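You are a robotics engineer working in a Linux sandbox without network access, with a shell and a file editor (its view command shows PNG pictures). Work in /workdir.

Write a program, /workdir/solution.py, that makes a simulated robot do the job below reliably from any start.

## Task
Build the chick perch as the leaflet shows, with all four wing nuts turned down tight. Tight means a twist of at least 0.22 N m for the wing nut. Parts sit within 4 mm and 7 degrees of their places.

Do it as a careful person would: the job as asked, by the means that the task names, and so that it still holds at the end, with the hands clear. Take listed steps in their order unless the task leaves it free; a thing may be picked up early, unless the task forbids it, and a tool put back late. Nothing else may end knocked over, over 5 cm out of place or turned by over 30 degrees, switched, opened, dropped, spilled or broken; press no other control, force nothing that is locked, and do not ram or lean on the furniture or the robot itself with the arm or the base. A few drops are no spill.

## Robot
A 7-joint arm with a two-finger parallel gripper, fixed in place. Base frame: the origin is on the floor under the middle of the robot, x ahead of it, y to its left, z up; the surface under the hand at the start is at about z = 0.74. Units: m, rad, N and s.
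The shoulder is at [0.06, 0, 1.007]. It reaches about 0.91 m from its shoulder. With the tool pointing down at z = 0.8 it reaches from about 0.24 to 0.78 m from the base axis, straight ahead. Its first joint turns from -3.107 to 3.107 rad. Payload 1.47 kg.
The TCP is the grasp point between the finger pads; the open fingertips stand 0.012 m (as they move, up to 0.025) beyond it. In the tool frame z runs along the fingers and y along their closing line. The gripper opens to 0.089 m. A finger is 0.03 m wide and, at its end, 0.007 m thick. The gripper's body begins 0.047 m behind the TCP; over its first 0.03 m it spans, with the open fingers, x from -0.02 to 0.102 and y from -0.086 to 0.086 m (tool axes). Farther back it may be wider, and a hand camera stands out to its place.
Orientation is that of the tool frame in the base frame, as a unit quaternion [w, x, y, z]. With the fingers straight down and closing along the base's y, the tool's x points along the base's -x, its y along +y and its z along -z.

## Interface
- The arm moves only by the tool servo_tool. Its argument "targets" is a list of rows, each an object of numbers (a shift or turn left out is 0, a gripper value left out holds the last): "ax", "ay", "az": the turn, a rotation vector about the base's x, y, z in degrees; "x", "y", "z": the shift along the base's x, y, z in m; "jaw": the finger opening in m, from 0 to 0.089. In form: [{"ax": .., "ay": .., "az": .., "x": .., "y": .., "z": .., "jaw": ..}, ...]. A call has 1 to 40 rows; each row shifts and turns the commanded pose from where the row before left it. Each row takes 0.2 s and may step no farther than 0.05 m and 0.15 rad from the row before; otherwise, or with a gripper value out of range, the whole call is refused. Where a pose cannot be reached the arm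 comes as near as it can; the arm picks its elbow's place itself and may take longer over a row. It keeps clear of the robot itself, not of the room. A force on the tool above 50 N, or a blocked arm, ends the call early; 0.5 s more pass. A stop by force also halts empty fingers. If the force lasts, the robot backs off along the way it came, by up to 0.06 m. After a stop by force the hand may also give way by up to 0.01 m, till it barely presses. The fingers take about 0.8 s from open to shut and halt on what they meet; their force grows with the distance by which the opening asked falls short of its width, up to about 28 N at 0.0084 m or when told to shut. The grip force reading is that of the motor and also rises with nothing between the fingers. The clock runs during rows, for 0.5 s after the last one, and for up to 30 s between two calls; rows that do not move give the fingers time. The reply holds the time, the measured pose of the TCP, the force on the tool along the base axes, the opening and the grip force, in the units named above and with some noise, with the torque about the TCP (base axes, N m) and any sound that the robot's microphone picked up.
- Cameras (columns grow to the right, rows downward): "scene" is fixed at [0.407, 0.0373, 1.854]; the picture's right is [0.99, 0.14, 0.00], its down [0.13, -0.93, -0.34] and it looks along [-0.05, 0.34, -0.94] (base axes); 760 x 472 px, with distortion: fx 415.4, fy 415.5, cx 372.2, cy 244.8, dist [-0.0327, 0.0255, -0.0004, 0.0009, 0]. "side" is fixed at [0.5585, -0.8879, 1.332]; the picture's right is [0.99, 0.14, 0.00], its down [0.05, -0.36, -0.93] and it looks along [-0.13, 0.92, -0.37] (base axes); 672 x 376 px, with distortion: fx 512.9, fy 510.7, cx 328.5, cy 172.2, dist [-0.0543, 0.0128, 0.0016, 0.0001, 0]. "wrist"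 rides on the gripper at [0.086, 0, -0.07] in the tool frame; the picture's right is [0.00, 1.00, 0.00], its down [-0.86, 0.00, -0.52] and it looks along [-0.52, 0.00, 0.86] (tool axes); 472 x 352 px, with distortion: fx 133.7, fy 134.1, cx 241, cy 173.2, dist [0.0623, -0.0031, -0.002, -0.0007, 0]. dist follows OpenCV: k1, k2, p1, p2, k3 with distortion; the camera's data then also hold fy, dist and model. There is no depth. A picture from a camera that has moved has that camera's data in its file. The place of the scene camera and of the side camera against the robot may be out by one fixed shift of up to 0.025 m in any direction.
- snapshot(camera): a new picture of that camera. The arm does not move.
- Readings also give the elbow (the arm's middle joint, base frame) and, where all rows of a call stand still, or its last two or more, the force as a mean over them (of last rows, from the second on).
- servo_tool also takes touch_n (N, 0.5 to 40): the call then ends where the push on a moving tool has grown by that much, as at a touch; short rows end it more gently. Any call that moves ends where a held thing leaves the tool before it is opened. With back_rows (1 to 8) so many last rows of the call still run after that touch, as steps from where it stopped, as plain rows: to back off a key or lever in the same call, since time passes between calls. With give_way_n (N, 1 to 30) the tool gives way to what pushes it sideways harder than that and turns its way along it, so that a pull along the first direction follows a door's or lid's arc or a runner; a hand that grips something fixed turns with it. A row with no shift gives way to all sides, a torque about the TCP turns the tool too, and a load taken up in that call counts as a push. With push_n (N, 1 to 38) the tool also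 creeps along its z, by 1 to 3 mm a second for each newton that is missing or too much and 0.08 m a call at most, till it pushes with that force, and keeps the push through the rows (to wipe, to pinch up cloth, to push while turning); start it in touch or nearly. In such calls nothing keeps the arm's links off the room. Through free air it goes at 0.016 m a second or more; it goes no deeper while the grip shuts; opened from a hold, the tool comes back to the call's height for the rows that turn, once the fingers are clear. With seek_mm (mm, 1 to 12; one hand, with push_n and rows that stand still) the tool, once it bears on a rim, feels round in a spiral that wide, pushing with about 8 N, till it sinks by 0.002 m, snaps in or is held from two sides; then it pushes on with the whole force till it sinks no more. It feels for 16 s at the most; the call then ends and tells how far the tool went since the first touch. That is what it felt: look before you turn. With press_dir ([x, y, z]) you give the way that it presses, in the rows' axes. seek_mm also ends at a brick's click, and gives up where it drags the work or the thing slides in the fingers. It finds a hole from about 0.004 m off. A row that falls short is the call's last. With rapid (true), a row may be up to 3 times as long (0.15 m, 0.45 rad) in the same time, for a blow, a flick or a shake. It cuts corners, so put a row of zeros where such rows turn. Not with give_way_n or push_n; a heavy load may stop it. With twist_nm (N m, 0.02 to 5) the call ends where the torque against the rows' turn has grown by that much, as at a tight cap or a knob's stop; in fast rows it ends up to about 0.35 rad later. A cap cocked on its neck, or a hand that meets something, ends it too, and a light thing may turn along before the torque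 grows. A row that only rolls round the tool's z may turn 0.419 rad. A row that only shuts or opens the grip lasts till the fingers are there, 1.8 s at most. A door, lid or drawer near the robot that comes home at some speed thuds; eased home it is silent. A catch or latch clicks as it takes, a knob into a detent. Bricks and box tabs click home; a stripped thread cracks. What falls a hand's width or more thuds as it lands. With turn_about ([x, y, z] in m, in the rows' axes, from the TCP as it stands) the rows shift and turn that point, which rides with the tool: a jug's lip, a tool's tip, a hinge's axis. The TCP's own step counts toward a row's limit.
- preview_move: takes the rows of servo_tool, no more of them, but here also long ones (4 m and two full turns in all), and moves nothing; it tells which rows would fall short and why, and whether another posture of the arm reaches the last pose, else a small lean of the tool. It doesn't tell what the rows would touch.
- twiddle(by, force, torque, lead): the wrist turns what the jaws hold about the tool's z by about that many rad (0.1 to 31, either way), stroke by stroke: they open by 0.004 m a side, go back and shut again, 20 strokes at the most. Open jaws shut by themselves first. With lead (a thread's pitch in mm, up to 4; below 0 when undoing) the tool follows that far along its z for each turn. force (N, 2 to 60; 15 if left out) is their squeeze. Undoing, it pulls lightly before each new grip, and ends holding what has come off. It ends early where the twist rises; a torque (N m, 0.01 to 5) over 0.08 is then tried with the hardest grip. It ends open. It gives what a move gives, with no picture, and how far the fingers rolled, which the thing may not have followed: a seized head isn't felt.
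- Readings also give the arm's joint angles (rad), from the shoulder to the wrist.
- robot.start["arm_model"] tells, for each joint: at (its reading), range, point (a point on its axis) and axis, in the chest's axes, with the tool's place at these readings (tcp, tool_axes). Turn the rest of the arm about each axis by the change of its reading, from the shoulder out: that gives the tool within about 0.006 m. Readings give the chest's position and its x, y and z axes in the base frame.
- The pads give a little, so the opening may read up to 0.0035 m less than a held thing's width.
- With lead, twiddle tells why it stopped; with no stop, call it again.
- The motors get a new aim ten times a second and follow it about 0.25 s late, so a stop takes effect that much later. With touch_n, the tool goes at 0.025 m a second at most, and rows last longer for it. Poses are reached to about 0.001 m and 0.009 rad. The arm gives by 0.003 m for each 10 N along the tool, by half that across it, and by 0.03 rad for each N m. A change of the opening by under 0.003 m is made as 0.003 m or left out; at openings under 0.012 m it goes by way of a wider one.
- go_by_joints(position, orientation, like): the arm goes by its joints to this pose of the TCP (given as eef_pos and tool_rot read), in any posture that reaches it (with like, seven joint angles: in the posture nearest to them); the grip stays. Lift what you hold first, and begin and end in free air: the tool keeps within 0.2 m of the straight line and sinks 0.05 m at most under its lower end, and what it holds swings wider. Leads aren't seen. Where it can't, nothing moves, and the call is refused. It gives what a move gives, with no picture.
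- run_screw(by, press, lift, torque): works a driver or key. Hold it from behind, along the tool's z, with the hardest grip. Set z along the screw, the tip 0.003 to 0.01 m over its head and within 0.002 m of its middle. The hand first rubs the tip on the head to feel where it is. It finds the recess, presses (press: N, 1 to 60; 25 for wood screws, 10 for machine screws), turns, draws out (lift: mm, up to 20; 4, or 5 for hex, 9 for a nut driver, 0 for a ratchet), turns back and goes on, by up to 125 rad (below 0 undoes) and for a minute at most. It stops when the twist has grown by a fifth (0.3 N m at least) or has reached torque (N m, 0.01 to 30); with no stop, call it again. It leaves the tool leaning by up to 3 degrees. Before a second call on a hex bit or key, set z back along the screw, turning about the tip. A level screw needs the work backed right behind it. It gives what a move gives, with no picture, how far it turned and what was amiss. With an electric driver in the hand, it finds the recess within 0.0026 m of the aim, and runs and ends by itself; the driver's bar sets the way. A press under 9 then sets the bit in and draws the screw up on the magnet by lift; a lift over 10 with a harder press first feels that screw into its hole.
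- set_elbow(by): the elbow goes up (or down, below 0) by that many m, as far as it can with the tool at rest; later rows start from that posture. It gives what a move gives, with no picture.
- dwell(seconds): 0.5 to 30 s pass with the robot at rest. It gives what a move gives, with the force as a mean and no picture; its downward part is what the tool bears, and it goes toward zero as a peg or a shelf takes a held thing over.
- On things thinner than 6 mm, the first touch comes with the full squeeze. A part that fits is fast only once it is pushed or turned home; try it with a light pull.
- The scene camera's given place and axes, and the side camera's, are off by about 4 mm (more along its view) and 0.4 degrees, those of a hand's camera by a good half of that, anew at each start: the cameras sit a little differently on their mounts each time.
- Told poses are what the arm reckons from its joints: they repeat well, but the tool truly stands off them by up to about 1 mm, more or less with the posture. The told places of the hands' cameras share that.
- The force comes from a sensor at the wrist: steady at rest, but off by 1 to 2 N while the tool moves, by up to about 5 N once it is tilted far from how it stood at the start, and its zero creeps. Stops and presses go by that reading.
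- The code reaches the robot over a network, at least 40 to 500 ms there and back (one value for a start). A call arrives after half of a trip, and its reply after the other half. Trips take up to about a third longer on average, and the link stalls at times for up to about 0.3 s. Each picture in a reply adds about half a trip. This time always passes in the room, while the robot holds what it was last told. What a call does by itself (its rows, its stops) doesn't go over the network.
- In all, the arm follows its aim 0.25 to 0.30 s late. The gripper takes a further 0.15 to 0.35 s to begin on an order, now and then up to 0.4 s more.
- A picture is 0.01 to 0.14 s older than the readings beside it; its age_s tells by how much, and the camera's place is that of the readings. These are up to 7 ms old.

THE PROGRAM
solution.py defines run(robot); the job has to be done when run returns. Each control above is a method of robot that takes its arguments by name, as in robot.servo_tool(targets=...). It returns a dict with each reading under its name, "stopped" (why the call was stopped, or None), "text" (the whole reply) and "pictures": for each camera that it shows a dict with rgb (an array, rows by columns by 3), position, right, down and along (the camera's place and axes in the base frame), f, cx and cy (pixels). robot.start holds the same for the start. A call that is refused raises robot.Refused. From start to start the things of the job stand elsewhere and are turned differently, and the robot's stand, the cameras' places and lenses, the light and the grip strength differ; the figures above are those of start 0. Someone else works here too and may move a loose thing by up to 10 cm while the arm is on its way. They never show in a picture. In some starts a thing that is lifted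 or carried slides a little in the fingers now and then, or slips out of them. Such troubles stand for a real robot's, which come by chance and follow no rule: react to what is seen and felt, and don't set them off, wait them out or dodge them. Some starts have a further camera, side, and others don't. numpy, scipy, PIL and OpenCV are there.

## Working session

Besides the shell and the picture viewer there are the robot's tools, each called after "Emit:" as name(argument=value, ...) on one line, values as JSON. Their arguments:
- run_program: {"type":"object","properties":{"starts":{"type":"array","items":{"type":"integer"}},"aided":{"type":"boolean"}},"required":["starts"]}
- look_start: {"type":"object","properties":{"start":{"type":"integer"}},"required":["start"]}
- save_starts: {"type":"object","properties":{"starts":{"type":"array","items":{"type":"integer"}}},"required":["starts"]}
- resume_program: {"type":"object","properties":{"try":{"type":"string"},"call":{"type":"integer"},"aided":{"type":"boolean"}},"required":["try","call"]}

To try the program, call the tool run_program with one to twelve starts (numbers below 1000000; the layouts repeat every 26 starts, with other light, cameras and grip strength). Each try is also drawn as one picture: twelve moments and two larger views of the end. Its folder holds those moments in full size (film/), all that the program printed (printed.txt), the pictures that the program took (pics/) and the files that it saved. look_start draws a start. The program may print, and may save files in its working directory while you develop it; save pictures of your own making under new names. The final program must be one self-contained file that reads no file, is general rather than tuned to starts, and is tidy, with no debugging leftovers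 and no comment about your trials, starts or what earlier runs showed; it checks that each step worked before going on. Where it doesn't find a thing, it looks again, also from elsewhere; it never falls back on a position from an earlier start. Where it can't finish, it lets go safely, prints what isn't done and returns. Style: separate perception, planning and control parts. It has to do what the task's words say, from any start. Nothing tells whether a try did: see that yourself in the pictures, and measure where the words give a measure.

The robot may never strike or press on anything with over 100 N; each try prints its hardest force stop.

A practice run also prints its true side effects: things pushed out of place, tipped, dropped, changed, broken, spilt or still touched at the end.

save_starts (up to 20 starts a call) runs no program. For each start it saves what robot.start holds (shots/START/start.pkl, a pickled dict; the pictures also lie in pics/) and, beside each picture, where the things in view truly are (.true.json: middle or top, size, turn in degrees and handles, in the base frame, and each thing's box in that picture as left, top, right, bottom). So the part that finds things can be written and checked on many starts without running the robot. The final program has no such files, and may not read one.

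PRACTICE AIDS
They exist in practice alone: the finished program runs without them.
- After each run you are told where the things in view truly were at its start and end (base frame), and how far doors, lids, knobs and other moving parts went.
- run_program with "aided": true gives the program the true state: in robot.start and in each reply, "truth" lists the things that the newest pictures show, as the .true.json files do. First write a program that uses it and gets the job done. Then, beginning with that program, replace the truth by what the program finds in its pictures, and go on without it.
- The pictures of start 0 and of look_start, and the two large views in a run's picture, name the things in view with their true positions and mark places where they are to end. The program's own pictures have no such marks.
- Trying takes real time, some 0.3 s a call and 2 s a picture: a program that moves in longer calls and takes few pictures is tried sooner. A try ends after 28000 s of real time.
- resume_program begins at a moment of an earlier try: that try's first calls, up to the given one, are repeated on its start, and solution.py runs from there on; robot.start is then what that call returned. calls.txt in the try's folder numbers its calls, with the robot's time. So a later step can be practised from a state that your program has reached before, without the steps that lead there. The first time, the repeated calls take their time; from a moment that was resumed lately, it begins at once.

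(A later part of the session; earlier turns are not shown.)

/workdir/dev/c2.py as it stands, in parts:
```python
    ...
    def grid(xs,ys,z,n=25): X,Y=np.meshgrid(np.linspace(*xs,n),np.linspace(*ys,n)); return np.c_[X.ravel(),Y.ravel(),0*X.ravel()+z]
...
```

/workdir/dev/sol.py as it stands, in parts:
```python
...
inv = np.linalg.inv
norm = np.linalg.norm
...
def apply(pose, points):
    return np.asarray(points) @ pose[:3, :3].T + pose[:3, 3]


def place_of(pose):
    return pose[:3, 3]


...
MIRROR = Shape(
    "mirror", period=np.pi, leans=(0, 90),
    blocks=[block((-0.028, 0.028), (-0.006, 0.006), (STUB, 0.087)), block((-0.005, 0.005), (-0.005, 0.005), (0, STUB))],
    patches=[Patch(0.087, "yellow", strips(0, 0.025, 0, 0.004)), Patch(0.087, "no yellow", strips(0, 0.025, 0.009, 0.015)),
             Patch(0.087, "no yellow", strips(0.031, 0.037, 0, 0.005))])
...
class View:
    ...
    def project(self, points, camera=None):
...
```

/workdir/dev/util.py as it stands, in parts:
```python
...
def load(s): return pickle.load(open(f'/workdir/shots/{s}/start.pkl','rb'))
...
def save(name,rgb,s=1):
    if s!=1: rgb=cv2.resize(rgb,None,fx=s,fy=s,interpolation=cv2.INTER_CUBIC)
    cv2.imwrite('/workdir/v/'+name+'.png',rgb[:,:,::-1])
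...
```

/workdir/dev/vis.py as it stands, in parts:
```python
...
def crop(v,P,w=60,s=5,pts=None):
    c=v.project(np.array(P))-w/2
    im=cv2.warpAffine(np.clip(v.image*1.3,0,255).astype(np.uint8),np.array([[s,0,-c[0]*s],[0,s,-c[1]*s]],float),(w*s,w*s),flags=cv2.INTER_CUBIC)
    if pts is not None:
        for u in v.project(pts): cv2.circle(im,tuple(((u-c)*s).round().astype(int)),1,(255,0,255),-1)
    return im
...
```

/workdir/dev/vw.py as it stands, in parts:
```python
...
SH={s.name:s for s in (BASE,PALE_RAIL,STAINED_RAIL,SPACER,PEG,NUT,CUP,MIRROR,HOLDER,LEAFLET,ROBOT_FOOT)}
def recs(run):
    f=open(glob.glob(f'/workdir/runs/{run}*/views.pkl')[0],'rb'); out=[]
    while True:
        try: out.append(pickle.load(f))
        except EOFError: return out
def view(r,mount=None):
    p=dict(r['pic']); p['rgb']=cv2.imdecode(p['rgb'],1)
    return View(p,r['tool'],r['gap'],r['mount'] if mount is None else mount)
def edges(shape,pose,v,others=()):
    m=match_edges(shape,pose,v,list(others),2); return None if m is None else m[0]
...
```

```bash
cd /workdir/dev; cat src/e_planning.py
```

```text
# ======================================================================================
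# Planning
# ======================================================================================

# A way to hold a kind of part. The hand comes from the part's top, or from so far round to its side; it twists about
# that direction and tilts about its own closing line (degrees). It aims at a height and a station along the part,
# which lie at a depth and an offset in the pads. Skews are further twists and leans that the closing pads straighten
# out. Earlier entries are better.
Hold = namedtuple("Hold", "height twists tilts depths offsets stations skews sides",
                  defaults=[(0.0,), (0.0,), ((0, 0),), (0,)])
Grasp = namedtuple("Grasp", "tool opening grip width cost")

ALL_ROUND, ALONG, ACROSS = tuple(range(0, 360, 15)), (0, 180), (90, 270)
TILTS = (0, 15, -15, 30, -30, 42, 52)
STEEP_TILTS = (-45, -38, -52, -60, 45, -75, 75, -90, 90, -105, 105)
OVERTURNED_TILTS = (135, -135, 150, -150, 165, -165, 180, 120, -120)
SKEWS = tuple((twist, lean) for lean in (0, 12, -12, 24, -24) for twist in (0, 20, -20))
RAIL_HOLD = Hold(0.011, ALONG, (0, 12, -12, 24), (0.008, 0.005, 0.002), stations=(0.03, 0.0, -0.03))
RAIL_STATIONS = (0.0, -0.05, 0.05, -0.09, 0.09, -0.12, 0.12)
HOLDS = {                               # good for building a part in
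    PALE_RAIL: [RAIL_HOLD],
    STAINED_RAIL: [RAIL_HOLD],
    SPACER: [Hold(0.033, ALL_ROUND, TILTS, (0.012, 0.005), (0.0, -0.006))],
    PEG: [Hold(0.046, ALL_ROUND, TILTS, (0.01, 0.005), (0.0, -0.006, 0.006))],
    NUT: [Hold(0.008, ALONG, (0,), (0.005,))],
    CUP: [Hold(0.037, ALL_ROUND, TILTS, (0.01, 0.006))],
    MIRROR: [Hold(0.074, ALONG, TILTS, (0.012,))],
}
ROUGH_HOLDS = {                         # good enough for moving a part to a better place, or standing it up
    **dict.fromkeys(RAILS, [
        RAIL_HOLD._replace(stations=RAIL_STATIONS),
        Hold(RAIL_Z / 2, ALONG, (0, 15, -15), (-0.005, -0.009), stations=RAIL_STATIONS, sides=(90, -90))]),
    SPACER: [*HOLDS[SPACER],
             Hold(0.034, ACROSS, STEEP_TILTS, (0.012, 0.008, 0.005), (0.0, -0.006)),
             Hold(SPACER_Z / 2, ALONG, (*TILTS, -42), (0.008, 0.004), (0.0, -0.008, 0.008), skews=SKEWS[:3],
                  sides=(90, -90))],
    PEG: [*HOLDS[PEG],
          Hold(0.046, ACROSS, STEEP_TILTS, (0.006, 0.0045, 0.003), (0.0, -0.006, -0.011, 0.008)),
          Hold(0.012, ACROSS, (90, -90, 70, -70), (0.003,), (0.0, -0.006, 0.006))],
    NUT: [Hold(0.008, ALONG, TILTS, (0.005, 0.002), (0.0, -0.008, 0.008), skews=SKEWS[:3]),
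          Hold(0.017, ALONG, TILTS, (0.005,), (0.0, -0.009, 0.009), (-0.012, 0.012), SKEWS),
          Hold(0.016, ACROSS, TILTS, (0.006, 0.003), (0.0, -0.008, 0.008), skews=SKEWS[:3]),
          Hold(0.014, ACROSS, STEEP_TILTS + OVERTURNED_TILTS, (0.004, 0.003), (0.0, -0.0125, 0.0125)),
          Hold(0.005, ALONG, (180, 160, -160), (0.005,), (0.0, -0.008, 0.008), skews=SKEWS[:3]),
          Hold(0.005, ALONG, (0, 20, -20), (0.003, 0.0), (0.0, -0.008, 0.008), sides=(100, -100))],
    CUP: [*HOLDS[CUP],
          Hold(0.033, ACROSS, STEEP_TILTS + OVERTURNED_TILTS, (0.01, 0.006), (0.0, -0.006, 0.006)),
          Hold(0.022, ALL_ROUND, (135, -135, 128, -128, 180, 160, -160), (0.008, 0.004), (0.0, -0.006, 0.006))],
    MIRROR: [*HOLDS[MIRROR],
             Hold(0.06, ACROSS, STEEP_TILTS, (0.004, 0.0015), (0.0, -0.014, 0.014)),
             Hold(0.03, ACROSS, STEEP_TILTS, (0.004, 0.0015), (0.0, -0.014, 0.014)),
             Hold(0.05, ALONG, (90, -90, 70, -70), (0.0, -0.01))],
}
RIGHTING = 46                           # degrees of lean from which a part that is let go comes to stand by itself
RELEASES = {                            # the leans at which a part may be let go on the table
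    **dict.fromkeys(RAILS, (0, 20, 45, 90)),
    SPACER: (0, 20, 90), PEG: (0, 82), NUT: (0, 15, 30, 38, 101, 155), CUP: (0, 48, 85, 100, 180), MIRROR: (0, 90),
}
SPARES = (0.008, 0.005, 0.003)          # room between each open finger and the part
GRID = 0.00104                          # the arm comes to rest in steps of about this length
ROLL_LIMIT = 160 * DEG
STRETCH = 0.644                         # the farthest that the wrist is taken from the shoulder
EASY_REACH = 0.68                       # the fingers can point straight down so far from the shoulder
ROOMY = 0.006                           # more clearance than this is no better for a grasp
TIGHT = 0.0012
TRAVEL_ROOM = 0.015
STRIDE = np.array([0.03, 0.05, 0.03, 0.11, 0.09, 0.09])        # the most that a polar pose changes in one row
RING = ((-0.145, 0), (-0.145, -0.2), (FRONT_X, -0.225), (REAR_X, -0.225), (0.17, -0.2),     # points round the base
        (0.17, 0), (0.17, 0.2), (REAR_X, 0.225), (FRONT_X, 0.225), (-0.145, 0.2))
CARRY_HEIGHT = 0.062                    # clear of any part that stands on the table, wherever that may be


def stretch(tool):
    """The way from the shoulder to the wrist for a tool pose."""
    axis = tool[:3, 2]
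    flange = place_of(tool) - 0.247 * axis - SHOULDER
    across = flange - (flange @ axis) * axis
    return flange - 0.076 * across / norm(across)


def in_reach(tool):
    wrist = stretch(tool)
    return norm(wrist) <= STRETCH and norm(wrist[:2]) >= 0.13 and abs(to_polar(tool)[3]) <= ROLL_LIMIT


def within_reach(polar):
    """The tool pose for a polar pose, drawn in or pushed out as far as the arm needs."""
    polar = np.array(polar)
    for _ in range(150):
        wrist = stretch(from_polar(polar))
        if norm(wrist) > STRETCH + 0.002:
            polar[0] -= 0.003
        elif norm(wrist[:2]) < 0.129 or polar[0] < 0.19:
            polar[0] += 0.003
        else:
            break
    return from_polar(polar)


def tops_of(things):
    return np.vstack([apply(thing.pose, thing.shape.tops) for thing in things])


def room(tool, points, things, grounded=True):
    """How far the hand, given as points that ride on the tool, stays from the things; 0 if it meets the table."""
    points = apply(tool, points)
    least = distances(points, things, grounded=grounded).min() if points[:, 2].min() > TABLE + TIGHT else 0.0
    if least > 0:                       # a bolt or a corner could stand in between the points
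        tops = apply(inv(tool), tops_of(things))
        tops = tops[norm(tops[:, :2], axis=1) < 0.14]
        least = min(distance_to(solid, tops).min(initial=least) for solid in BODY)
    return least


def clear_above(tool, points, things):
    """The tool pose, raised as far as it takes for the points on it to be clear."""
    for rise in np.arange(0, 0.2, 0.01):
        raised = within_reach(to_polar(shift(z=rise) @ tool))
        if room(raised, points, things) > 0.01:
            break
    return raised


def crowding(clearance):
    return 3 * (max(0.0, ROOMY - clearance) / ROOMY) ** 2


def width_between(pads, thing, breadth):
    """How wide a thing is in a strip of some breadth; pads is the pose of the middle between the fingertips."""
    points = apply(inv(pads) @ thing.pose, thing.shape.skin)
    return 2 * np.abs(points[(abs(points[:, 0]) < breadth / 2) & (points[:, 2] < 0.001), 1]).max(initial=0.0)


def postures(thing, holds):
    """Cost and pose of the pads for each way of holding that the arm reaches, and their pose once they have closed."""
    for rank, hold in enumerate(holds):
        for side, twist, tilt, (skew, lean), *choices in product(
                hold.sides, hold.twists, hold.tilts, hold.skews,
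                *map(enumerate, (hold.depths, hold.offsets, hold.stations))):
            ranks, (depth, offset, station) = zip(*choices)
            aim = thing.pose @ shift(z=hold.height) @ turn(x=side * DEG) @ turn(z=twist * DEG) @ shift(station)
            within = shift(-offset, 0, depth)
            pads = aim @ hand_down((0, 0, 0), skew * DEG, tilt * DEG) @ turn(x=lean * DEG) @ within
            if abs(pads[2, 1]) < 0.6 and pads[2, 2] < -0.55 and in_reach(pads @ shift(z=-0.024)):
                angles = min(abs(tilt), 45) + abs(skew) + 2 * abs(lean) + np.arccos(-pads[2, 2]) / DEG
                cost = angles / 40 + 2 * abs(pads[2, 1]) + 0.4 * (rank + sum(ranks)) + 0.1 * abs(to_polar(pads)[3])
                yield cost, pads, aim @ hand_down((0, 0, 0), 0, tilt * DEG) @ within


def grasps(thing, holds, things):
    """The clear ways to take a thing that have not failed yet, the best first."""
    ready = []
    for index, (cost, pads, square) in enumerate(sorted(postures(thing, holds), key=lambda posture: posture[0])):
        while ready and ready[0][0] <= cost:
            yield heappop(ready)[2]
        width = round(width_between(square, thing, 0.03), 4)
        back = shift(z=-fingertip(width))
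        tool = pads @ back
        if any(norm(tool - failed) < 0.3 for failed in thing.shunned):
            continue
        if (shut := room(tool, hand_skin(round(width, 3)), things)) < TIGHT:
            continue
        stages = (0.0, 0.03) if abs(tool[2, 1]) < 0.12 else (0.0, 0.015, 0.03)
        for spare in SPARES:
            opening = round(width_between(pads, thing, 0.04) + 2 * spare, 3)
            if opening > WIDE_OPEN:
                continue
            clearance = min(room(shift(*out * way_out(tool)) @ tool, hand_skin(opening), things) for out in stages)
            if clearance > TIGHT:
                total = cost + crowding(min(spare, clearance, 2 * shut))
                heappush(ready, (total, (index, spare), Grasp(tool, opening, inv(square @ back) @ thing.pose, width, total)))
    while ready:
        yield heappop(ready)[2]


def seating(grip, width, seats, things, rise=0.03):
    """Of the poses that a held thing may take from some height above, the one that suits the hand best, or None."""
    options = []
    for seat in seats:
        tool = seat @ inv(grip)
        if tool[2, 2] < -0.55 and in_reach(tool) and in_reach(shift(z=rise) @ tool):
            clearance = room(tool, hand_skin(min(round(width + 2 * SPARES[1], 3), WIDE_OPEN)), things)
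            if clearance > TIGHT:
                options.append((crowding(clearance / 2) + 0.1 * abs(to_polar(tool)[3]), len(options), seat))
    return min(options)[2] if options else None


def transfer(options, seats, things, rise=0.03):
    """The first of the grasps from which their thing can also be put onto one of the seats, or None."""
    tried = set()
    for grasp in options:
        kind = tuple(np.round(grasp.grip[:3, 2:] if len(seats) > 4 else grasp.grip[:3], 3).ravel())
        if kind not in tried and seating(grasp.grip, grasp.width, seats, things, rise) is not None:
            return grasp
        tried.add(kind)
    return None


def direct_grasp(thing, seats, things, rise):
    """The best grasp for building a thing in as it stands, or None."""
    if thing.lost or lean_of(thing.pose) > (4 if thing.shape is not PEG else 35) * DEG:
        return None
    return transfer(grasps(thing, HOLDS[thing.shape], things), seats, things, rise)


def resting_poses(shape, spot):
    """For each lean at which a thing may be let go, the most upright first, its poses on a spot of the table.

    One that stays lying gets its top towards the robot, from where it is the easiest to stand up.
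    """
    for lean in RELEASES[shape]:
        poses = []
        for twist, side in product(ALONG if shape in RAILS else ALL_ROUND, {lean, -lean}):
            pose = spot @ turn(z=twist * DEG) @ turn(x=side * DEG) @ shift(*-shape.middle)
            if shape in RAILS or lean < RIGHTING or pose[:3, 2] @ away_at(place_of(spot)) < 0.05:
                poses.append(shift(z=TABLE - apply(pose, shape.skin)[:, 2].min()) @ pose)
        yield poses


def rough_grasp(thing, spot, things):
    """The grasp with which a thing can be left the most upright on a spot, or None."""
    choices = list(resting_poses(thing.shape, spot))
    for seats, options in zip(choices, tee(grasps(thing, ROUGH_HOLDS[thing.shape], things), len(choices))):
        if (grasp := transfer(options, seats, things)) is not None:
            return grasp
    return None


def elbow_room(points, tops):
    """How much room the hand has, as far as it matters, to lean to any side round some points among the tops of things."""
    rises = tops[:, 2] - points[:, 2].min()
    return (norm(points[:, None, :2] - tops[:, :2], axis=2) - 0.8 * rises)[:, rises > 0.005].min(initial=0.07)


def stages(way):
    """Shifts closely spaced along a way, from its end back to its start."""
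    return [shift(*share * way) for share in np.linspace(1, 0, int(norm(way) / 0.014) + 2)]


def ways_to_slide(scene, thing):
    """The free ways by which a thing comes to where it can be taken, or at least nearer to that, the best first."""
    things, core = scene.known(thing), apply(thing.pose, thing.shape.core)
    tops, foot = tops_of(things), np.r_[thing.middle[:2], core[:, 2].min()]

    def passable(way):
        swept = np.vstack([apply(stage, core) for stage in stages(way)]) + 0.002 * UP
        return scene.within_table(foot + way) > 0.05 and distances(swept, things, grounded=False).min() > 0

    def openness(way):
        beyond = max(0.0, norm((foot + way - SHOULDER)[:2]) - EASY_REACH)
        return elbow_room((foot + way)[None], tops) - beyond - 0.1 * norm(way)

    def worth(way):
        """It may turn as it slides, so each of several turns in which it could be taken counts."""
        ends = (Thing(thing.shape, shift(*way) @ turned_about(thing.pose, foot, twist * UP)) for twist in (-1, 0, 1))
        return sum(any(grasps(end, ROUGH_HOLDS[end.shape], things)) for end in ends) + openness(way) - openness(0 * UP)

    ways = (length * turn(z=bearing * DEG)[:3, 0] for length, bearing in product((0.035, 0.06, 0.1), ALL_ROUND))
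    rated = sorted(((worth(way), way) for way in ways if passable(way)), key=lambda pair: -pair[0])
    return [way for value, way in rated if value > 0]


def finger_stances():
    """Turns of the tool, the steepest first, each with the points of its shut fingertips that are the lowest."""
    stances = []
    for tilt, lean, heading in product((0, 12, -12, 25, -25, 40, -40, 52, -52), (0, 20, -20, 40, -40), ALL_ROUND):
        tool = hand_down((0, 0, 0), heading * DEG) @ turn(x=lean * DEG) @ turn(y=tilt * DEG)
        if tool[2, 2] < -0.55:
            fingers = apply(tool, hand_skin(0.0)[len(BODY_SKIN):])
            stances.append((tool, fingers[fingers[:, 2] < fingers[:, 2].min() + 0.012]))
    return sorted(stances, key=lambda stance: stance[0][2, 2])


def behind(points, way, tool, tips):
    """The tool, moved so that its fingertips stand just behind some points and just over the lowest of them."""
    axes = turn(z=np.arctan2(way[1], way[0]))[:3, :3]
    points, tips = points @ axes, tips @ axes
    return shift(*axes @ [points[:, 0].min() - tips[:, 0].max() - 0.004, points[:, 1].mean() - tips[:, 1].mean(),
                          points[:, 2].min() - tips[:, 2].min() + 0.003]) @ tool


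def on_top(points, _, tool, tips):
    """The tool, moved so that its fingertips rest on the highest of some points."""
    top, tip = (rows[abs(rows[:, 2] - end) < 0.002].mean(0) for rows, end in ((points, points[:, 2].max()),
                                                                              (tips, tips[:, 2].min())))
    return shift(*top - tip) @ tool


def drag(scene, thing):
    """For sliding a thing with shut fingers: their pose, their way and whether they press on it; or None."""
    things, fingers = scene.known(thing), hand_skin(0.0)
    points, stances = apply(thing.pose, thing.shape.skin), finger_stances()

    def clear(poses, obstacles, grounded=False):
        return all(in_reach(pose) and room(pose, fingers, obstacles, grounded) > 2 * TIGHT for pose in poses)

    @lru_cache(maxsize=None)
    def accessible(entries, past_it):
        outer, *inner = way_in(tool := np.reshape(entries, (4, 4)))
        return clear([tool, *inner[::-1]], things + [thing] * past_it) and clear([outer], things, grounded=True)

    for placing, way, stance in product((behind, on_top), ways_to_slide(scene, thing), stances):
        tool = placing(points, way, *stance)
        if (accessible(tuple(tool.flat), placing is behind)
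                and clear((stage @ tool for stage in stages(way)), things)
                and accessible(tuple((shift(*way) @ tool).flat), False)):
            return tool, way, placing is on_top
    return None


def way_in(tool):
    """Poses that lead along the fingers to just over a tool pose."""
    return [shift(z=0.008) @ tool @ shift(z=-back) for back in (0.06, 0.04, 0.02, 0.0)]


def along(corners, count):
    """Evenly timed radii and azimuths on a way by corners."""
    marks = np.cumsum(np.r_[0, abs(np.diff(corners, axis=0) / STRIDE[:2]).max(1)])
    return np.stack([np.interp(np.linspace(0, marks[-1], count), marks, column) for column in corners.T], 1)


def route(scene, start, end):
    """The corners by which to carry a small part: round the perch rather than over it, where a fall does most harm."""
    rails = [thing for thing in scene.built if thing.shape is STAINED_RAIL]
    first, *ring, last = (to_polar(pose)[:2] for pose in (start, *(scene.base.pose @ shift(*at) @ turn(x=np.pi) for at in RING), end))

    def harm(corners):
        radii, bearings = along(np.array([first, *corners, last]), 80).T
        points = np.c_[SHOULDER[:2] + radii[:, None] * np.c_[np.cos(bearings), np.sin(bearings)], 0 * radii + TABLE]
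        weights = (1 + 15 * ramp(distances(points, rails, 0.07), 0.07, 0.03) + 2 * ramp(distances(points, scene.things), 0.03, 0.01)
                   + 40 * ramp(scene.within_table(points), 0.075, 0.02) + 40 * (abs(radii - 0.46) > 0.26))
        return weights[1:] @ norm(np.diff(points, axis=0), axis=1)

    return min(([ring[(entry + sense * step) % len(ring)] for step in range(count)]
                for count, entry, sense in product(range(6 if rails else 1), range(len(ring)), (1, -1))), key=harm)


def travel(start, end, points, things, low, by=()):
    """A clear way for points on the tool: up, round the robot or by some corners, and down, as lists of poses.

    A low way is for a load: it keeps just over the loose parts, and rises only where something stands higher.
    """
    def count(first, last):
        return int(np.ceil(abs(last - first) / STRIDE[:len(first)] - 0.05).max())

    def leg(first, last):
        return [within_reach(polar) for polar in np.linspace(first, last, count(first, last) + 1)[1:]]

    first, last, fine = to_polar(start), to_polar(end), 4
    relief = Relief(things, TABLE + CARRY_HEIGHT, TRAVEL_ROOM)
    corners = np.array([first[:2], *by, last[:2]])
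    polars = np.linspace(first, last, fine * max(1, count(first, last), sum(map(count, corners, corners[1:]))) + 1)
    polars[:, :2] = along(corners, len(polars))
    apart = abs(np.subtract.outer(*[np.arange(len(polars))] * 2)) / fine
    needs = np.full(len(polars), TABLE if low else max(first[2], last[2]))
    needs[[0, -1]] = np.maximum(needs[0], (first[2], last[2]))
    for _ in range(6):
        polars[:, 2] = np.minimum((needs - 0.025 * np.maximum(apart - 1, 0)).max(1), 1.17)
        lacks = np.array([relief.lack(apply(within_reach(polar), points)).max() for polar in polars])
        if lacks.max() < 0.001:
            break
        needs = np.where(lacks > 0, np.maximum(needs, polars[:, 2] + lacks), needs)
    legs = [leg(first, polars[0]), [within_reach(polar) for polar in polars[fine::fine]], leg(polars[-1], last)]
    legs = [poses for poses in legs if poses]
    legs[-1][-1] = end
    return legs


def viewpoint(eye, points, things):
    """A clear tool pose that brings the camera as near as may be to eye, or None."""
    options = []
    tilts = (28, 10) if eye[2] > TABLE + 0.22 else (10, 28)
    for tilt, roll in product(tilts, (0, -45, 45, -90, 90)):
        wish = hand_down(eye, azimuth(eye) + roll * DEG, tilt * DEG) @ inv(CAMERA)
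        for rise in np.arange(0, 0.2, 0.02):
            tool = within_reach(to_polar(shift(z=rise) @ wish))
            if room(tool, points, things) > TRAVEL_ROOM:
                miss = norm(place_of(tool @ CAMERA) - eye)
                options.append((miss + 0.0002 * abs(roll) + 0.0005 * abs(tilt - tilts[0]), len(options), tool))
                break
        if options and min(options)[0] < 0.006:
            break
    return min(options)[2] if options else None


def survey_eyes(scene, height=0.26, spacing=0.17):
    """Places for the camera that cover the table as far as the arm reaches, to and fro."""
    eyes = []
    for lap, radius in enumerate((0.31, 0.47, 0.63, 0.78)):
        for bearing in np.arange(-1.4, 2.8, spacing / radius)[::(-1) ** lap]:
            eye = np.array([*SHOULDER[:2] + radius * np.array([np.cos(bearing), np.sin(bearing)]), TABLE + height])
            if scene.within_table(eye) > -0.01 and distances(eye[None] - 0.2 * UP, scene.things, 0.1)[0] > -0.02:
                eyes.append(eye)
    return eyes


def hunting_grounds(scene, start, spacing=0.26):
    """Points to search round for a lost thing: where it was, and then all over the table, the nearest first."""
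    frame, half = scene.table
    steps = [((np.arange(count) + 0.5) / count * 2 - 1) * size for size in half for count in [round(2 * size / spacing)]]
    points = [apply(frame, [x, y, 0]) for x, y in product(*steps)]
    return [start, *sorted((point for point in points if norm((point - SHOULDER)[:2]) < FULL_REACH),
                           key=lambda point: norm(point - start))]


def free_spot(scene, thing):
    """An upright pose for a thing where the hand reaches it well, and has room to lean to any side."""
    spots = [standing(*SHOULDER[:2], bearing) @ standing(radius, 0, twist, 0) for radius, bearing, twist in product(
        np.arange(0.32, 0.63, 0.02), np.arange(-1.4, 2.8, 0.04), (0, 0.8, -0.8) if thing.shape in RAILS else (0,))]
    spine = np.linspace(-1, 1, 7)[:, None] * [thing.shape.radius, 0, 0]
    tops = tops_of(scene.known(thing))

    def worth(spot):
        return (elbow_room(apply(spot, spine), tops) - 0.02 * norm((place_of(spot) - thing.middle)[:2])
                - 0.1 * abs(norm((place_of(spot) - SHOULDER)[:2]) - 0.48))

    return max((spot for spot in spots if scene.within_table(apply(spot, spine)).min() > 0.06), key=worth)


def spiral(reach):
    """Steps on the arm's grid round a middle, the nearest first."""
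    steps = [np.array(step, float) for step in product(range(-reach, reach + 1), repeat=2)]
    return sorted((step for step in steps if 0 < norm(step) < reach + 0.5), key=lambda step: (norm(step), np.arctan2(*step)))


def probes(aim, twists):
    """Poses at and round an aim at which to feel for the way in."""
    return (shift(*step * GRID) @ pose for step in [np.zeros(2), *spiral(3)] for pose in spun(aim, twists))
```

```bash
cd /workdir/dev; cat d17.py; cat vw.py; cat harness.py; cat ed.py; cat build.sh; cat ev.sh cl.sh; ls /workdir/runs | tail -30
```

```text
from vw import *
import os
out=[]
for d in sorted(glob.glob('/workdir/runs/0[23]*')):
    run=os.path.basename(d)
    if int(run[:3]) not in (26,27,28,30,33) or not os.path.exists(d+'/views.pkl'): continue
    R=recs(run); row=run
    for name,x in (('cup',FRONT_X),('mirror',REAR_X)):
        idx=[i for i in range(2,len(R)) if not R[i]['held'] and R[i-1]['held'] and R[i-1]['held'][0]==name and R[i-2]['held']]
        if not idx: continue
        i=idx[-1]; T=R[i]['things']; B=[p for n,p,l in T if n=='base'][0]; p=[p for n,p,l in T if n==name][0]
        nom=apply(B,[x,0,0]); rail=min((p for n,p,l in T if n=='stained rail'),key=lambda p:norm((place_of(p)-nom)[:2]))
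        a=(B[:3,:3].T@(place_of(p)-place_of(rail)))[:2]*1e3; b=(B[:3,:3].T@(place_of(p)-nom))[:2]*1e3
        row+='  %s est[%4.1f %4.1f] nom[%4.1f %4.1f]'%(name[:3],*a,*b); out.append((run,name,R[i-2],R[i-1],R[i]))
    print(row)
pickle.dump(out,open('plugs.pkl','wb'))
from vis import *
import glob,sys
SH={s.name:s for s in (BASE,PALE_RAIL,STAINED_RAIL,SPACER,PEG,NUT,CUP,MIRROR,HOLDER,LEAFLET,ROBOT_FOOT)}
def recs(run):
    f=open(glob.glob(f'/workdir/runs/{run}*/views.pkl')[0],'rb'); out=[]
    while True:
        try: out.append(pickle.load(f))
        except EOFError: return out
def view(r,mount=None):
    p=dict(r['pic']); p['rgb']=cv2.imdecode(p['rgb'],1)
    return View(p,r['tool'],r['gap'],r['mount'] if mount is None else mount)
def edges(shape,pose,v,others=()):
    m=match_edges(shape,pose,v,list(others),2); return None if m is None else m[0]
def full(r,s=2,mark=True):
    v=view(r); im=cv2.resize(np.clip(v.image[:275]*1.25,0,255).astype(np.uint8),None,fx=s,fy=s,interpolation=cv2.INTER_CUBIC)
    if mark:
        th=[(SH[n],p) for n,p,l in r['things'] if n not in('robot','leaflet')]
        for sh,p in th:
            e=edges(sh,p,v,[t for t in th if t[1] is not p])
            if e is not None:
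                for u in v.project(e): cv2.circle(im,tuple(((u+.5)*s-.5).round().astype(int)),0,(255,0,255),-1)
    return im
if __name__=='__main__':
    R=recs(sys.argv[1]); n=list(map(int,sys.argv[2:]))
    save('a',grid([full(R[i],2 if len(n)<=2 else 1.5 if len(n)<=6 else 1) for i in n],1 if len(n)==1 else 2 if len(n)<=6 else 3))


# ---- test harness (not part of the program) ----
import pickle as _pk, time as _time, traceback as _tb
np.set_printoptions(precision=1, suppress=True, linewidth=200)
_log = open('log.txt', 'w'); _vf = open('views.pkl', 'wb'); _S = dict(n=0, calls=0, truth=[], b=None, clock=0)
_NAMES = {'spacer': 'round spacer', 'peg': 'wooden peg', 'cup': 'treat cup', 'mirror': 'small mirror'}
def L(*a): print(*a, file=_log, flush=True)
def _true(shape, pose):
    c = apply(pose, [0, 0, shape.height / 2]); n = _NAMES.get(shape.name, shape.name)
    ts = [t for t in _S['truth'] if t['name'] == n]
    if not ts: return ''
    t = min(ts, key=lambda t: norm(np.array(t['centre']) - c)); e = (c - t['centre']) * 1e3
    if norm(e) > 60: return 'notruth'
    dy = (yaw_of(pose) / DEG - t['yaw'] + 90) % 180 - 90 if shape.period else 0
    return f"err{e} yaw{dy:.1f} tilt{t['tilt']}"
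CHAOS = {}
_C = dict(rng=None, seen={}, plan=None)
def _chaos(robot, name, kw):
    b = _S['b']
    if not CHAOS or name != 'servo_tool' or not b or not b.held or len(kw) > 1 or len(kw['targets']) < 9: return None
    if _C['rng'] is None:
        _C['rng'] = np.random.default_rng(int(np.asarray(robot.start['pictures']['wrist']['rgb'], int).sum()))
        _C['plan'] = {k: set(_C['rng'].permutation(n)[:m]) for k, (n, m) in CHAOS.items()}
    nm = b.held.shape.name; seen = _C['seen'].setdefault(nm, [])
    if b.held in seen or _S.get('in') != 'present': return None
    seen.append(b.held)
    if len(seen) - 1 not in _C['plan'].get(nm, ()): return None
    rows = kw['targets']; k = int(_C['rng'].integers(1, len(rows) - 4))
    L('!! CHAOS', nm, k, len(rows)); print('drop', nm)
    rows = [dict(r) for r in rows[:k + 3]]; rows[k]['jaw'] = min(0.089, b.arm.gap + 0.03)
    robot.servo_tool(targets=rows); r = dict(robot.servo_tool(targets=[{'jaw': 0.0}])); r['stopped'] = 'chaos'; _S['calls'] += 1
    return r
class _Proxy:
    def __init__(s, r): s.r = r; s.start = r.start; s.Refused = r.Refused
    def __getattr__(s, name):
        def call(**kw):
            r = _chaos(s.r, name, kw) or getattr(s.r, name)(**kw); _S['calls'] += 1
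            if 'truth' in r and name == 'snapshot': _S['truth'] = r['truth']
            if 'eef_pos' in r:
                _S['clock'] = r['clock']
                rows = kw.get('targets', []); tot = np.array([sum(x.get(k, 0) for x in rows) for k in ('x', 'y', 'z', 'az')]) * [1e3, 1e3, 1e3, 1]
                L('      #%d' % _S['calls'], name[:5], len(rows), tot, [x['jaw'] for x in rows if 'jaw' in x] or '', {k: v for k, v in kw.items() if k != 'targets'} or '',
                  '->', np.array(r['eef_pos']) * 1e3, 'F', r.get('mean force', r['contact_force']), 'T', r['wrist_torque'], 'g', r['finger_gap'], 'q', np.round(np.array(r['joint angles'])[[0, 1, 2, 4, 6]] / DEG).astype(int),
                  str(r['stopped'] or '')[:60], ' | '.join(l[:90] for l in r['text'].split('\n') if 'sound' in l or 'heard' in l or 'short' in l))
            if name == 'snapshot':
                p = dict(r['pictures']['wrist']); p['rgb'] = cv2.imencode('.png', p['rgb'])[1]; b = _S['b']
                _pk.dump(dict(pic=p, tool=b.arm.tool, gap=b.arm.gap, mount=b.arm.mount, truth=r.get('truth'), call=_S['calls'],
                              things=[(t.shape.name, t.pose, t.loose) for t in b.scene.things], held=b.held and (b.held.shape.name, b.grip)), _vf); _vf.flush()
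                L('    view', _S['n'], '#%d' % _S['calls']); _S['n'] += 1
            return r
        return call
_fit = fit
def fit(shape, pose, views, things, spread, *a, **k):
    r = _fit(shape, pose, views, things, spread, *a, **k); piv = k.get('pivot'); piv = pose if piv is None else piv
    d = inv(piv) @ r.pose @ inv(pose) @ piv
    if not _S.get('quiet'): L('    fit', shape.name, len(views), 'score %.2f' % r.score, 'moved', place_of(d) * 1e3, turn_between(np.eye(4), d) / DEG, _true(shape, r.pose))
    return r
_sightings = Scene.sightings
def _s2(self, shape, *a, **k):
    r = _sightings(self, shape, *a, **k); L('    spot', shape.name, [round(float(x.score), 2) for x in r[:8]]); return r
Scene.sightings = _s2
def _wrap(cls, name):
    f = getattr(cls, name)
    def g(self, *a, **k):
        L('  >', name, *[getattr(x, 'name', None) or getattr(getattr(x, 'shape', None), 'name', '') for x in a], 't=%.0f' % _S['clock'])
        _S['in'] = name
        try: return f(self, *a, **k)
        except Setback as e:
            if not getattr(e, 'told', 0): e.told = 1; L('!! SETBACK', e); print('#%d' % _S['calls'], str(e).replace('the ', '')[:44])
            raise
    setattr(cls, name, g)
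for _n in ('take', 'let_go', 'set_down', 'locate', 'hunt', 'drag_out', 'fetch', 'present', 'work_in', 'confirm', 'thread_on', 'run_down', 'recover', 'survey', 'lay_pale_rail', 'set_peg', 'set_spacer', 'hang_rail', 'screw_nut', 'plug'):
    _wrap(Builder, _n)
_transfer = transfer
def transfer(*a, **k):
    g = _transfer(*a, **k)
    if g is not None: L('    grasp cost %.1f open %.0f lean %.0f' % (g.cost, g.opening * 1e3, np.arccos(min(1, -g.tool[2, 2])) / DEG))
    return g
def _quiet(cls, name, tag):
    f = getattr(cls, name)
    def g(self, thing, *a, **k):
        _S['quiet'] = 1; r = f(self, thing, *a, **k); _S['quiet'] = 0
        L('    ' + tag, thing.shape.name, 'score %.2f' % r.score, 'at', apply(r.pose, thing.shape.middle) * 1e3, 'lean %.0f' % (lean_of(r.pose) / DEG),
          *(['off', (place_of(r.pose) - place_of(a[0])) * 1e3, len(a[2])] if tag == 'SEAT' else []), _true(thing.shape, r.pose))
        return r
    setattr(cls, name, g)
_quiet(Scene, 'over_seat', 'SEAT'); _quiet(Scene, 'search', 'SEARCH')
_gone = Scene.gone_from
def _g2(self, view):
    r = _gone(self, view)
    for t in r: L('!! GONE', t.shape.name, _true(t.shape, t.pose))
    return r
Scene.gone_from = _g2
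_binit = Builder.__init__
def _b2(self, robot): _binit(self, robot); _S['b'] = self
Builder.__init__ = _b2
_run = run
def run(robot):
    t0 = _time.process_time()
    try: _run(_Proxy(robot))
    except Exception: L(_tb.format_exc()); print(_tb.format_exc()[-700:])
    print('cpu %.0f s, views %d, calls %d' % (_time.process_time() - t0, _S['n'], _S['calls']))
def sub(f,old,new,n=1):
    p='/workdir/dev/'+(f if f.endswith('.py') else 'src/'+{'a':'a_geometry','b':'b_models','c':'c_perception','d':'d_scene','e':'e_planning','f':'f_control','g':'g_job','h':'h_steps'}[f]+'.py'); s=open(p).read()
    if isinstance(old,tuple):
        i=s.index(old[0]); j=s.index(old[1],i+1) if old[1] else len(s); s=s[:i]+new+s[j:]
    else:
        assert s.count(old)>=1,('missing',old); assert n==0 or s.count(old)==n,('count',s.count(old),old); s=s.replace(old,new)
    open(p,'w').write(s)
#!/bin/bash
cd /workdir/dev; cat src/[a-z]_*.py > sol.py
if [ "$1" = test ]; then cat sol.py harness.py > ../solution.py; fi
if [ "$1" = final ]; then cp sol.py ../solution.py; fi
true
#!/bin/bash
# ev.sh run fromcall tocall : events between calls
awk -v a=$2 -v b=$3 '/^      #/{n=substr($1,2)+0} n>=a&&n<=b&&(/SEARCH|!!|grasp cost|SEAT/||/  > (take|drag_out|set_down|let_go|hunt)/){print n":"$0}' /workdir/runs/$1*/log.txt | sed -E 's/ +/ /g; s/\[ /[/g; s/wing nut/nut/; s/score //; s/stained rail/rail/' | cut -c1-120
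#!/bin/bash
# cl.sh run fromcall tocall : all lines between calls
awk -v a=$2 -v b=$3 '/^      #/{n=substr($1,2)+0} n>=a&&n<=b' /workdir/runs/$1*/log.txt | sed -E 's/^ +//; s/servo //; s/stopped in.*/STOP/; s/ q \[.*\]//; s/ +/ /g; s/\[ /[/g; s/\{|\}|'"'"'//g; s/touch_n: /t/; s/, / /g; s/-?0\. /0 /g; s/-?0\.\]/0]/g; s/([0-9]\.[0-9]{4})[0-9]+/\1/g' | cut -c1-150
027_start161
027_start162
027_start163
028_start164
028_start165
028_start166
028_start167
028_start168
028_start169
029_start6
030_start167
030_start168
030_start169
030_start179
030_start182
030_start183
030_start196
030_start198
031_start168
032_start168
033_start196
033_start210
033_start211
033_start212
033_start213
033_start214
033_start223
033_start229
033_start230
033_start233
```

```bash
cd /workdir/dev; cat vis.py; OMP_NUM_THREADS=1 python3 d17.py
```

```text
from util import survey,SS,save,loadpic
from sol import *
import pickle
def mosaic(V,z,B,xr,yr,cell):
    for v in V:
        for k in range(3): v.cues['c%d'%k]=np.clip(v.image[...,k],0,255).astype(np.uint8)
    c=apply(B,[np.mean(xr),np.mean(yr),0]); R=np.hypot(xr[1]-xr[0],yr[1]-yr[0])/2; st=np.arange(-R,R,cell)
    im=np.dstack([from_above(V,'c%d'%k,z,c[0]+st,c[1]+st)[0] for k in range(3)])*255
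    X,Y=np.meshgrid(np.arange(xr[1],xr[0],-cell),np.arange(yr[1],yr[0],-cell),indexing='ij'); P=apply(B,np.dstack([X,Y,0*X]))
    return np.clip(sample(im.astype(np.float32),(P[...,:2]-c[:2]+R)/cell)*1.3,0,255).astype(np.uint8)
def crop(v,P,w=60,s=5,pts=None):
    c=v.project(np.array(P))-w/2
    im=cv2.warpAffine(np.clip(v.image*1.3,0,255).astype(np.uint8),np.array([[s,0,-c[0]*s],[0,s,-c[1]*s]],float),(w*s,w*s),flags=cv2.INTER_CUBIC)
    if pts is not None:
        for u in v.project(pts): cv2.circle(im,tuple(((u-c)*s).round().astype(int)),1,(255,0,255),-1)
    return im
def grid(ims,n):
    while len(ims)%n: ims.append(ims[0]*0)
    return np.vstack([np.hstack(ims[i:i+n]) for i in range(0,len(ims),n)])
026_start133  cup est[ 0.1  0.1] nom[ 0.7 -0.1]  mir est[-0.2  1.4] nom[-0.3  0.2]
026_start143  cup est[ 0.1  0.9] nom[ 0.2  0.8]  mir est[ 0.5  2.9] nom[ 0.5  2.0]
026_start156  cup est[-0.4  1.1] nom[-0.1  1.3]  mir est[-0.0  0.8] nom[-0.2  0.7]
026_start157  cup est[-0.5  0.1] nom[-0.2 -0.5]  mir est[-0.6  2.0] nom[ 0.0  1.9]
027_start160
027_start161
027_start162
027_start163
028_start164  cup est[ 0.2  0.2] nom[-0.1  1.2]  mir est[ 0.5 -0.1] nom[ 1.3 -1.2]
028_start165  cup est[ 0.2  0.6] nom[ 0.2  1.4]  mir est[-0.6 -1.5] nom[-0.0 -0.3]
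028_start166
028_start167
028_start168
028_start169
030_start167  cup est[ 0.1  0.3] nom[ 0.6 -1.3]  mir est[ 0.5  0.9] nom[ 0.0  1.8]
030_start168
030_start169  cup est[-0.2  0.8] nom[-0.3  0.3]  mir est[ 0.3  2.4] nom[-0.2  2.3]
030_start179  cup est[ 0.1  0.9] nom[ 0.5  1.4]  mir est[-0.4  2.6] nom[-0.8  1.1]
030_start182  cup est[ 0.2  0.2] nom[ 0.0  0.6]  mir est[-0.2  1.4] nom[-0.2  1.4]
030_start183  cup est[ 0.5 -0.1] nom[ 0.6 -0.9]  mir est[ 0.1  3.2] nom[ 0.2  2.6]
030_start196
030_start198  cup est[-0.0  0.8] nom[ 0.6  0.9]  mir est[-0.8  1.6] nom[-0.8  0.7]
033_start196  cup est[ 0.4 -0.1] nom[ 0.4  0.0]  mir est[ 0.3  3.9] nom[ 0.1  2.7]
033_start210  cup est[ 0.1 -0.5] nom[ 0.6 -0.9]  mir est[-0.6  2.8] nom[-0.8  1.8]
033_start211  cup est[-1.2  0.5] nom[-0.9  0.4]  mir est[-0.5  1.4] nom[-0.2  2.5]
033_start212  cup est[-1.9  1.9] nom[-2.4  2.2]  mir est[-0.5  1.9] nom[-1.2  2.3]
033_start213  cup est[ 0.5  0.3] nom[ 0.4  0.2]  mir est[-0.2  2.1] nom[-1.0  1.3]
033_start214  cup est[ 0.3 -0.2] nom[ 0.3 -0.6]  mir est[ 0.2  1.9] nom[-1.2  2.3]
033_start223  cup est[ 0.5  0.9] nom[ 1.1  0.8]  mir est[-0.1  1.1] nom[ 0.8 -0.0]
033_start229  cup est[-0.4  1.0] nom[ 0.1  1.6]  mir est[ 0.2  2.6] nom[-0.2  3.0]
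033_start230
033_start233  cup est[ 0.6  0.4] nom[ 0.4  0.3]  mir est[-0.0  1.4] nom[-0.8  1.9]
```

View /workdir/start0/pics/000_side.png

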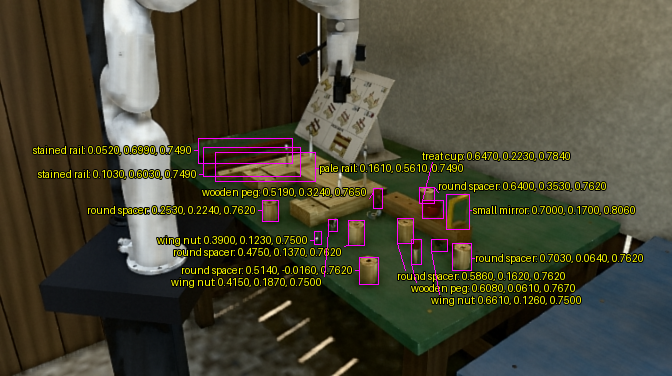

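```bash
cd /workdir/dev; cat > d18.py <<'E'
from vw import *
run=sys.argv[1]
R=recs(run); ims=[]
for i,r in enumerate(R[:40]):
    v=view(r)
    M=[p for n,p,l in R[40]['things'] if n=='mirror'][0]
    c=apply(M,MIRROR.middle); e=apply(inv(M),place_of(v.camera))
    u=v.project(c)
    if 30<u[0]<440 and 30<u[1]<240 and abs(e[1])>0.07 and norm(e)<0.36:
        im=crop(v,c,60,4); cv2.putText(im,'%d y%+.0f'%(i,e[1]*1e3),(3,15),0,0.5,(255,255,255),1); ims.append((e[1],im))
ims.sort(key=lambda t:t[0]); print(len(ims))
ims=[t[1] for t in ims]
save('a',grid(ims[:5]+ims[-5:],5))
E
OMP_NUM_THREADS=1 python3 d18.py 033_start223
```

```text
2
```

View /workdir/v/a.png

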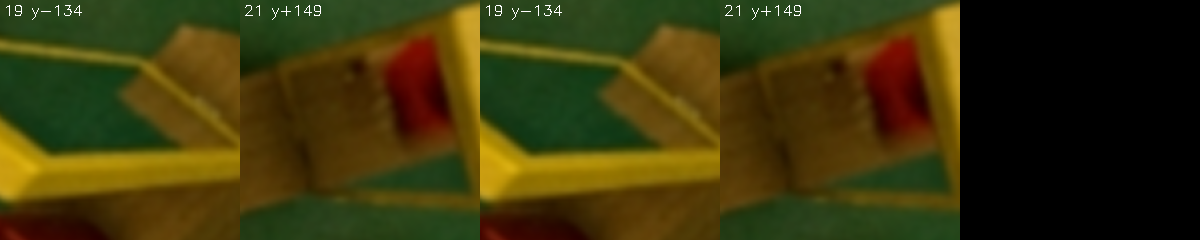

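```bash
cd /workdir/dev; cat > d19.py <<'E'
from vw import *
P=pickle.load(open('plugs.pkl','rb')); ims=[]
for run,name,r1,r2,r3 in P:
    if name!='mirror' or not any(k in run for k in sys.argv[1:]): continue
    for r in (r1,r2):
        v=view(r); pose=r['tool']@r['held'][1]
        th=[(SH[n],p) for n,p,l in r['things'] if n=='stained rail']
        pts=[edges(MIRROR,pose,v)]+[edges(s,p,v,[(MIRROR,pose)]) for s,p in th]
        pts=np.vstack([p for p in pts if p is not None])
        im=crop(v,apply(pose,[0,0,0.03]),100,4,pts); cv2.putText(im,run,(3,15),0,0.5,(255,255,255),1); ims.append(im)
    print(run,np.round(r2['held'][1][:3],3).tolist())
save('a',grid(ims,4))
E
OMP_NUM_THREADS=1 python3 d19.py 033_start196 033_start229 033_start210 030_start183
```

```text
030_start183 [[1.0, 0.0, 0.026, -0.002], [0.0, -1.0, -0.0, 0.0], [0.026, 0.0, -1.0, 0.087]]
033_start196 [[1.0, 0.0, -0.003, 0.0], [0.0, -1.0, -0.0, 0.0], [-0.003, 0.0, -1.0, 0.088]]
033_start210 [[1.0, 0.0, 0.013, -0.001], [0.0, -1.0, -0.0, 0.0], [0.013, 0.0, -1.0, 0.087]]
033_start229 [[1.0, -0.0, 0.025, -0.002], [-0.0, -1.0, 0.0, -0.0], [0.025, -0.0, -1.0, 0.087]]
```

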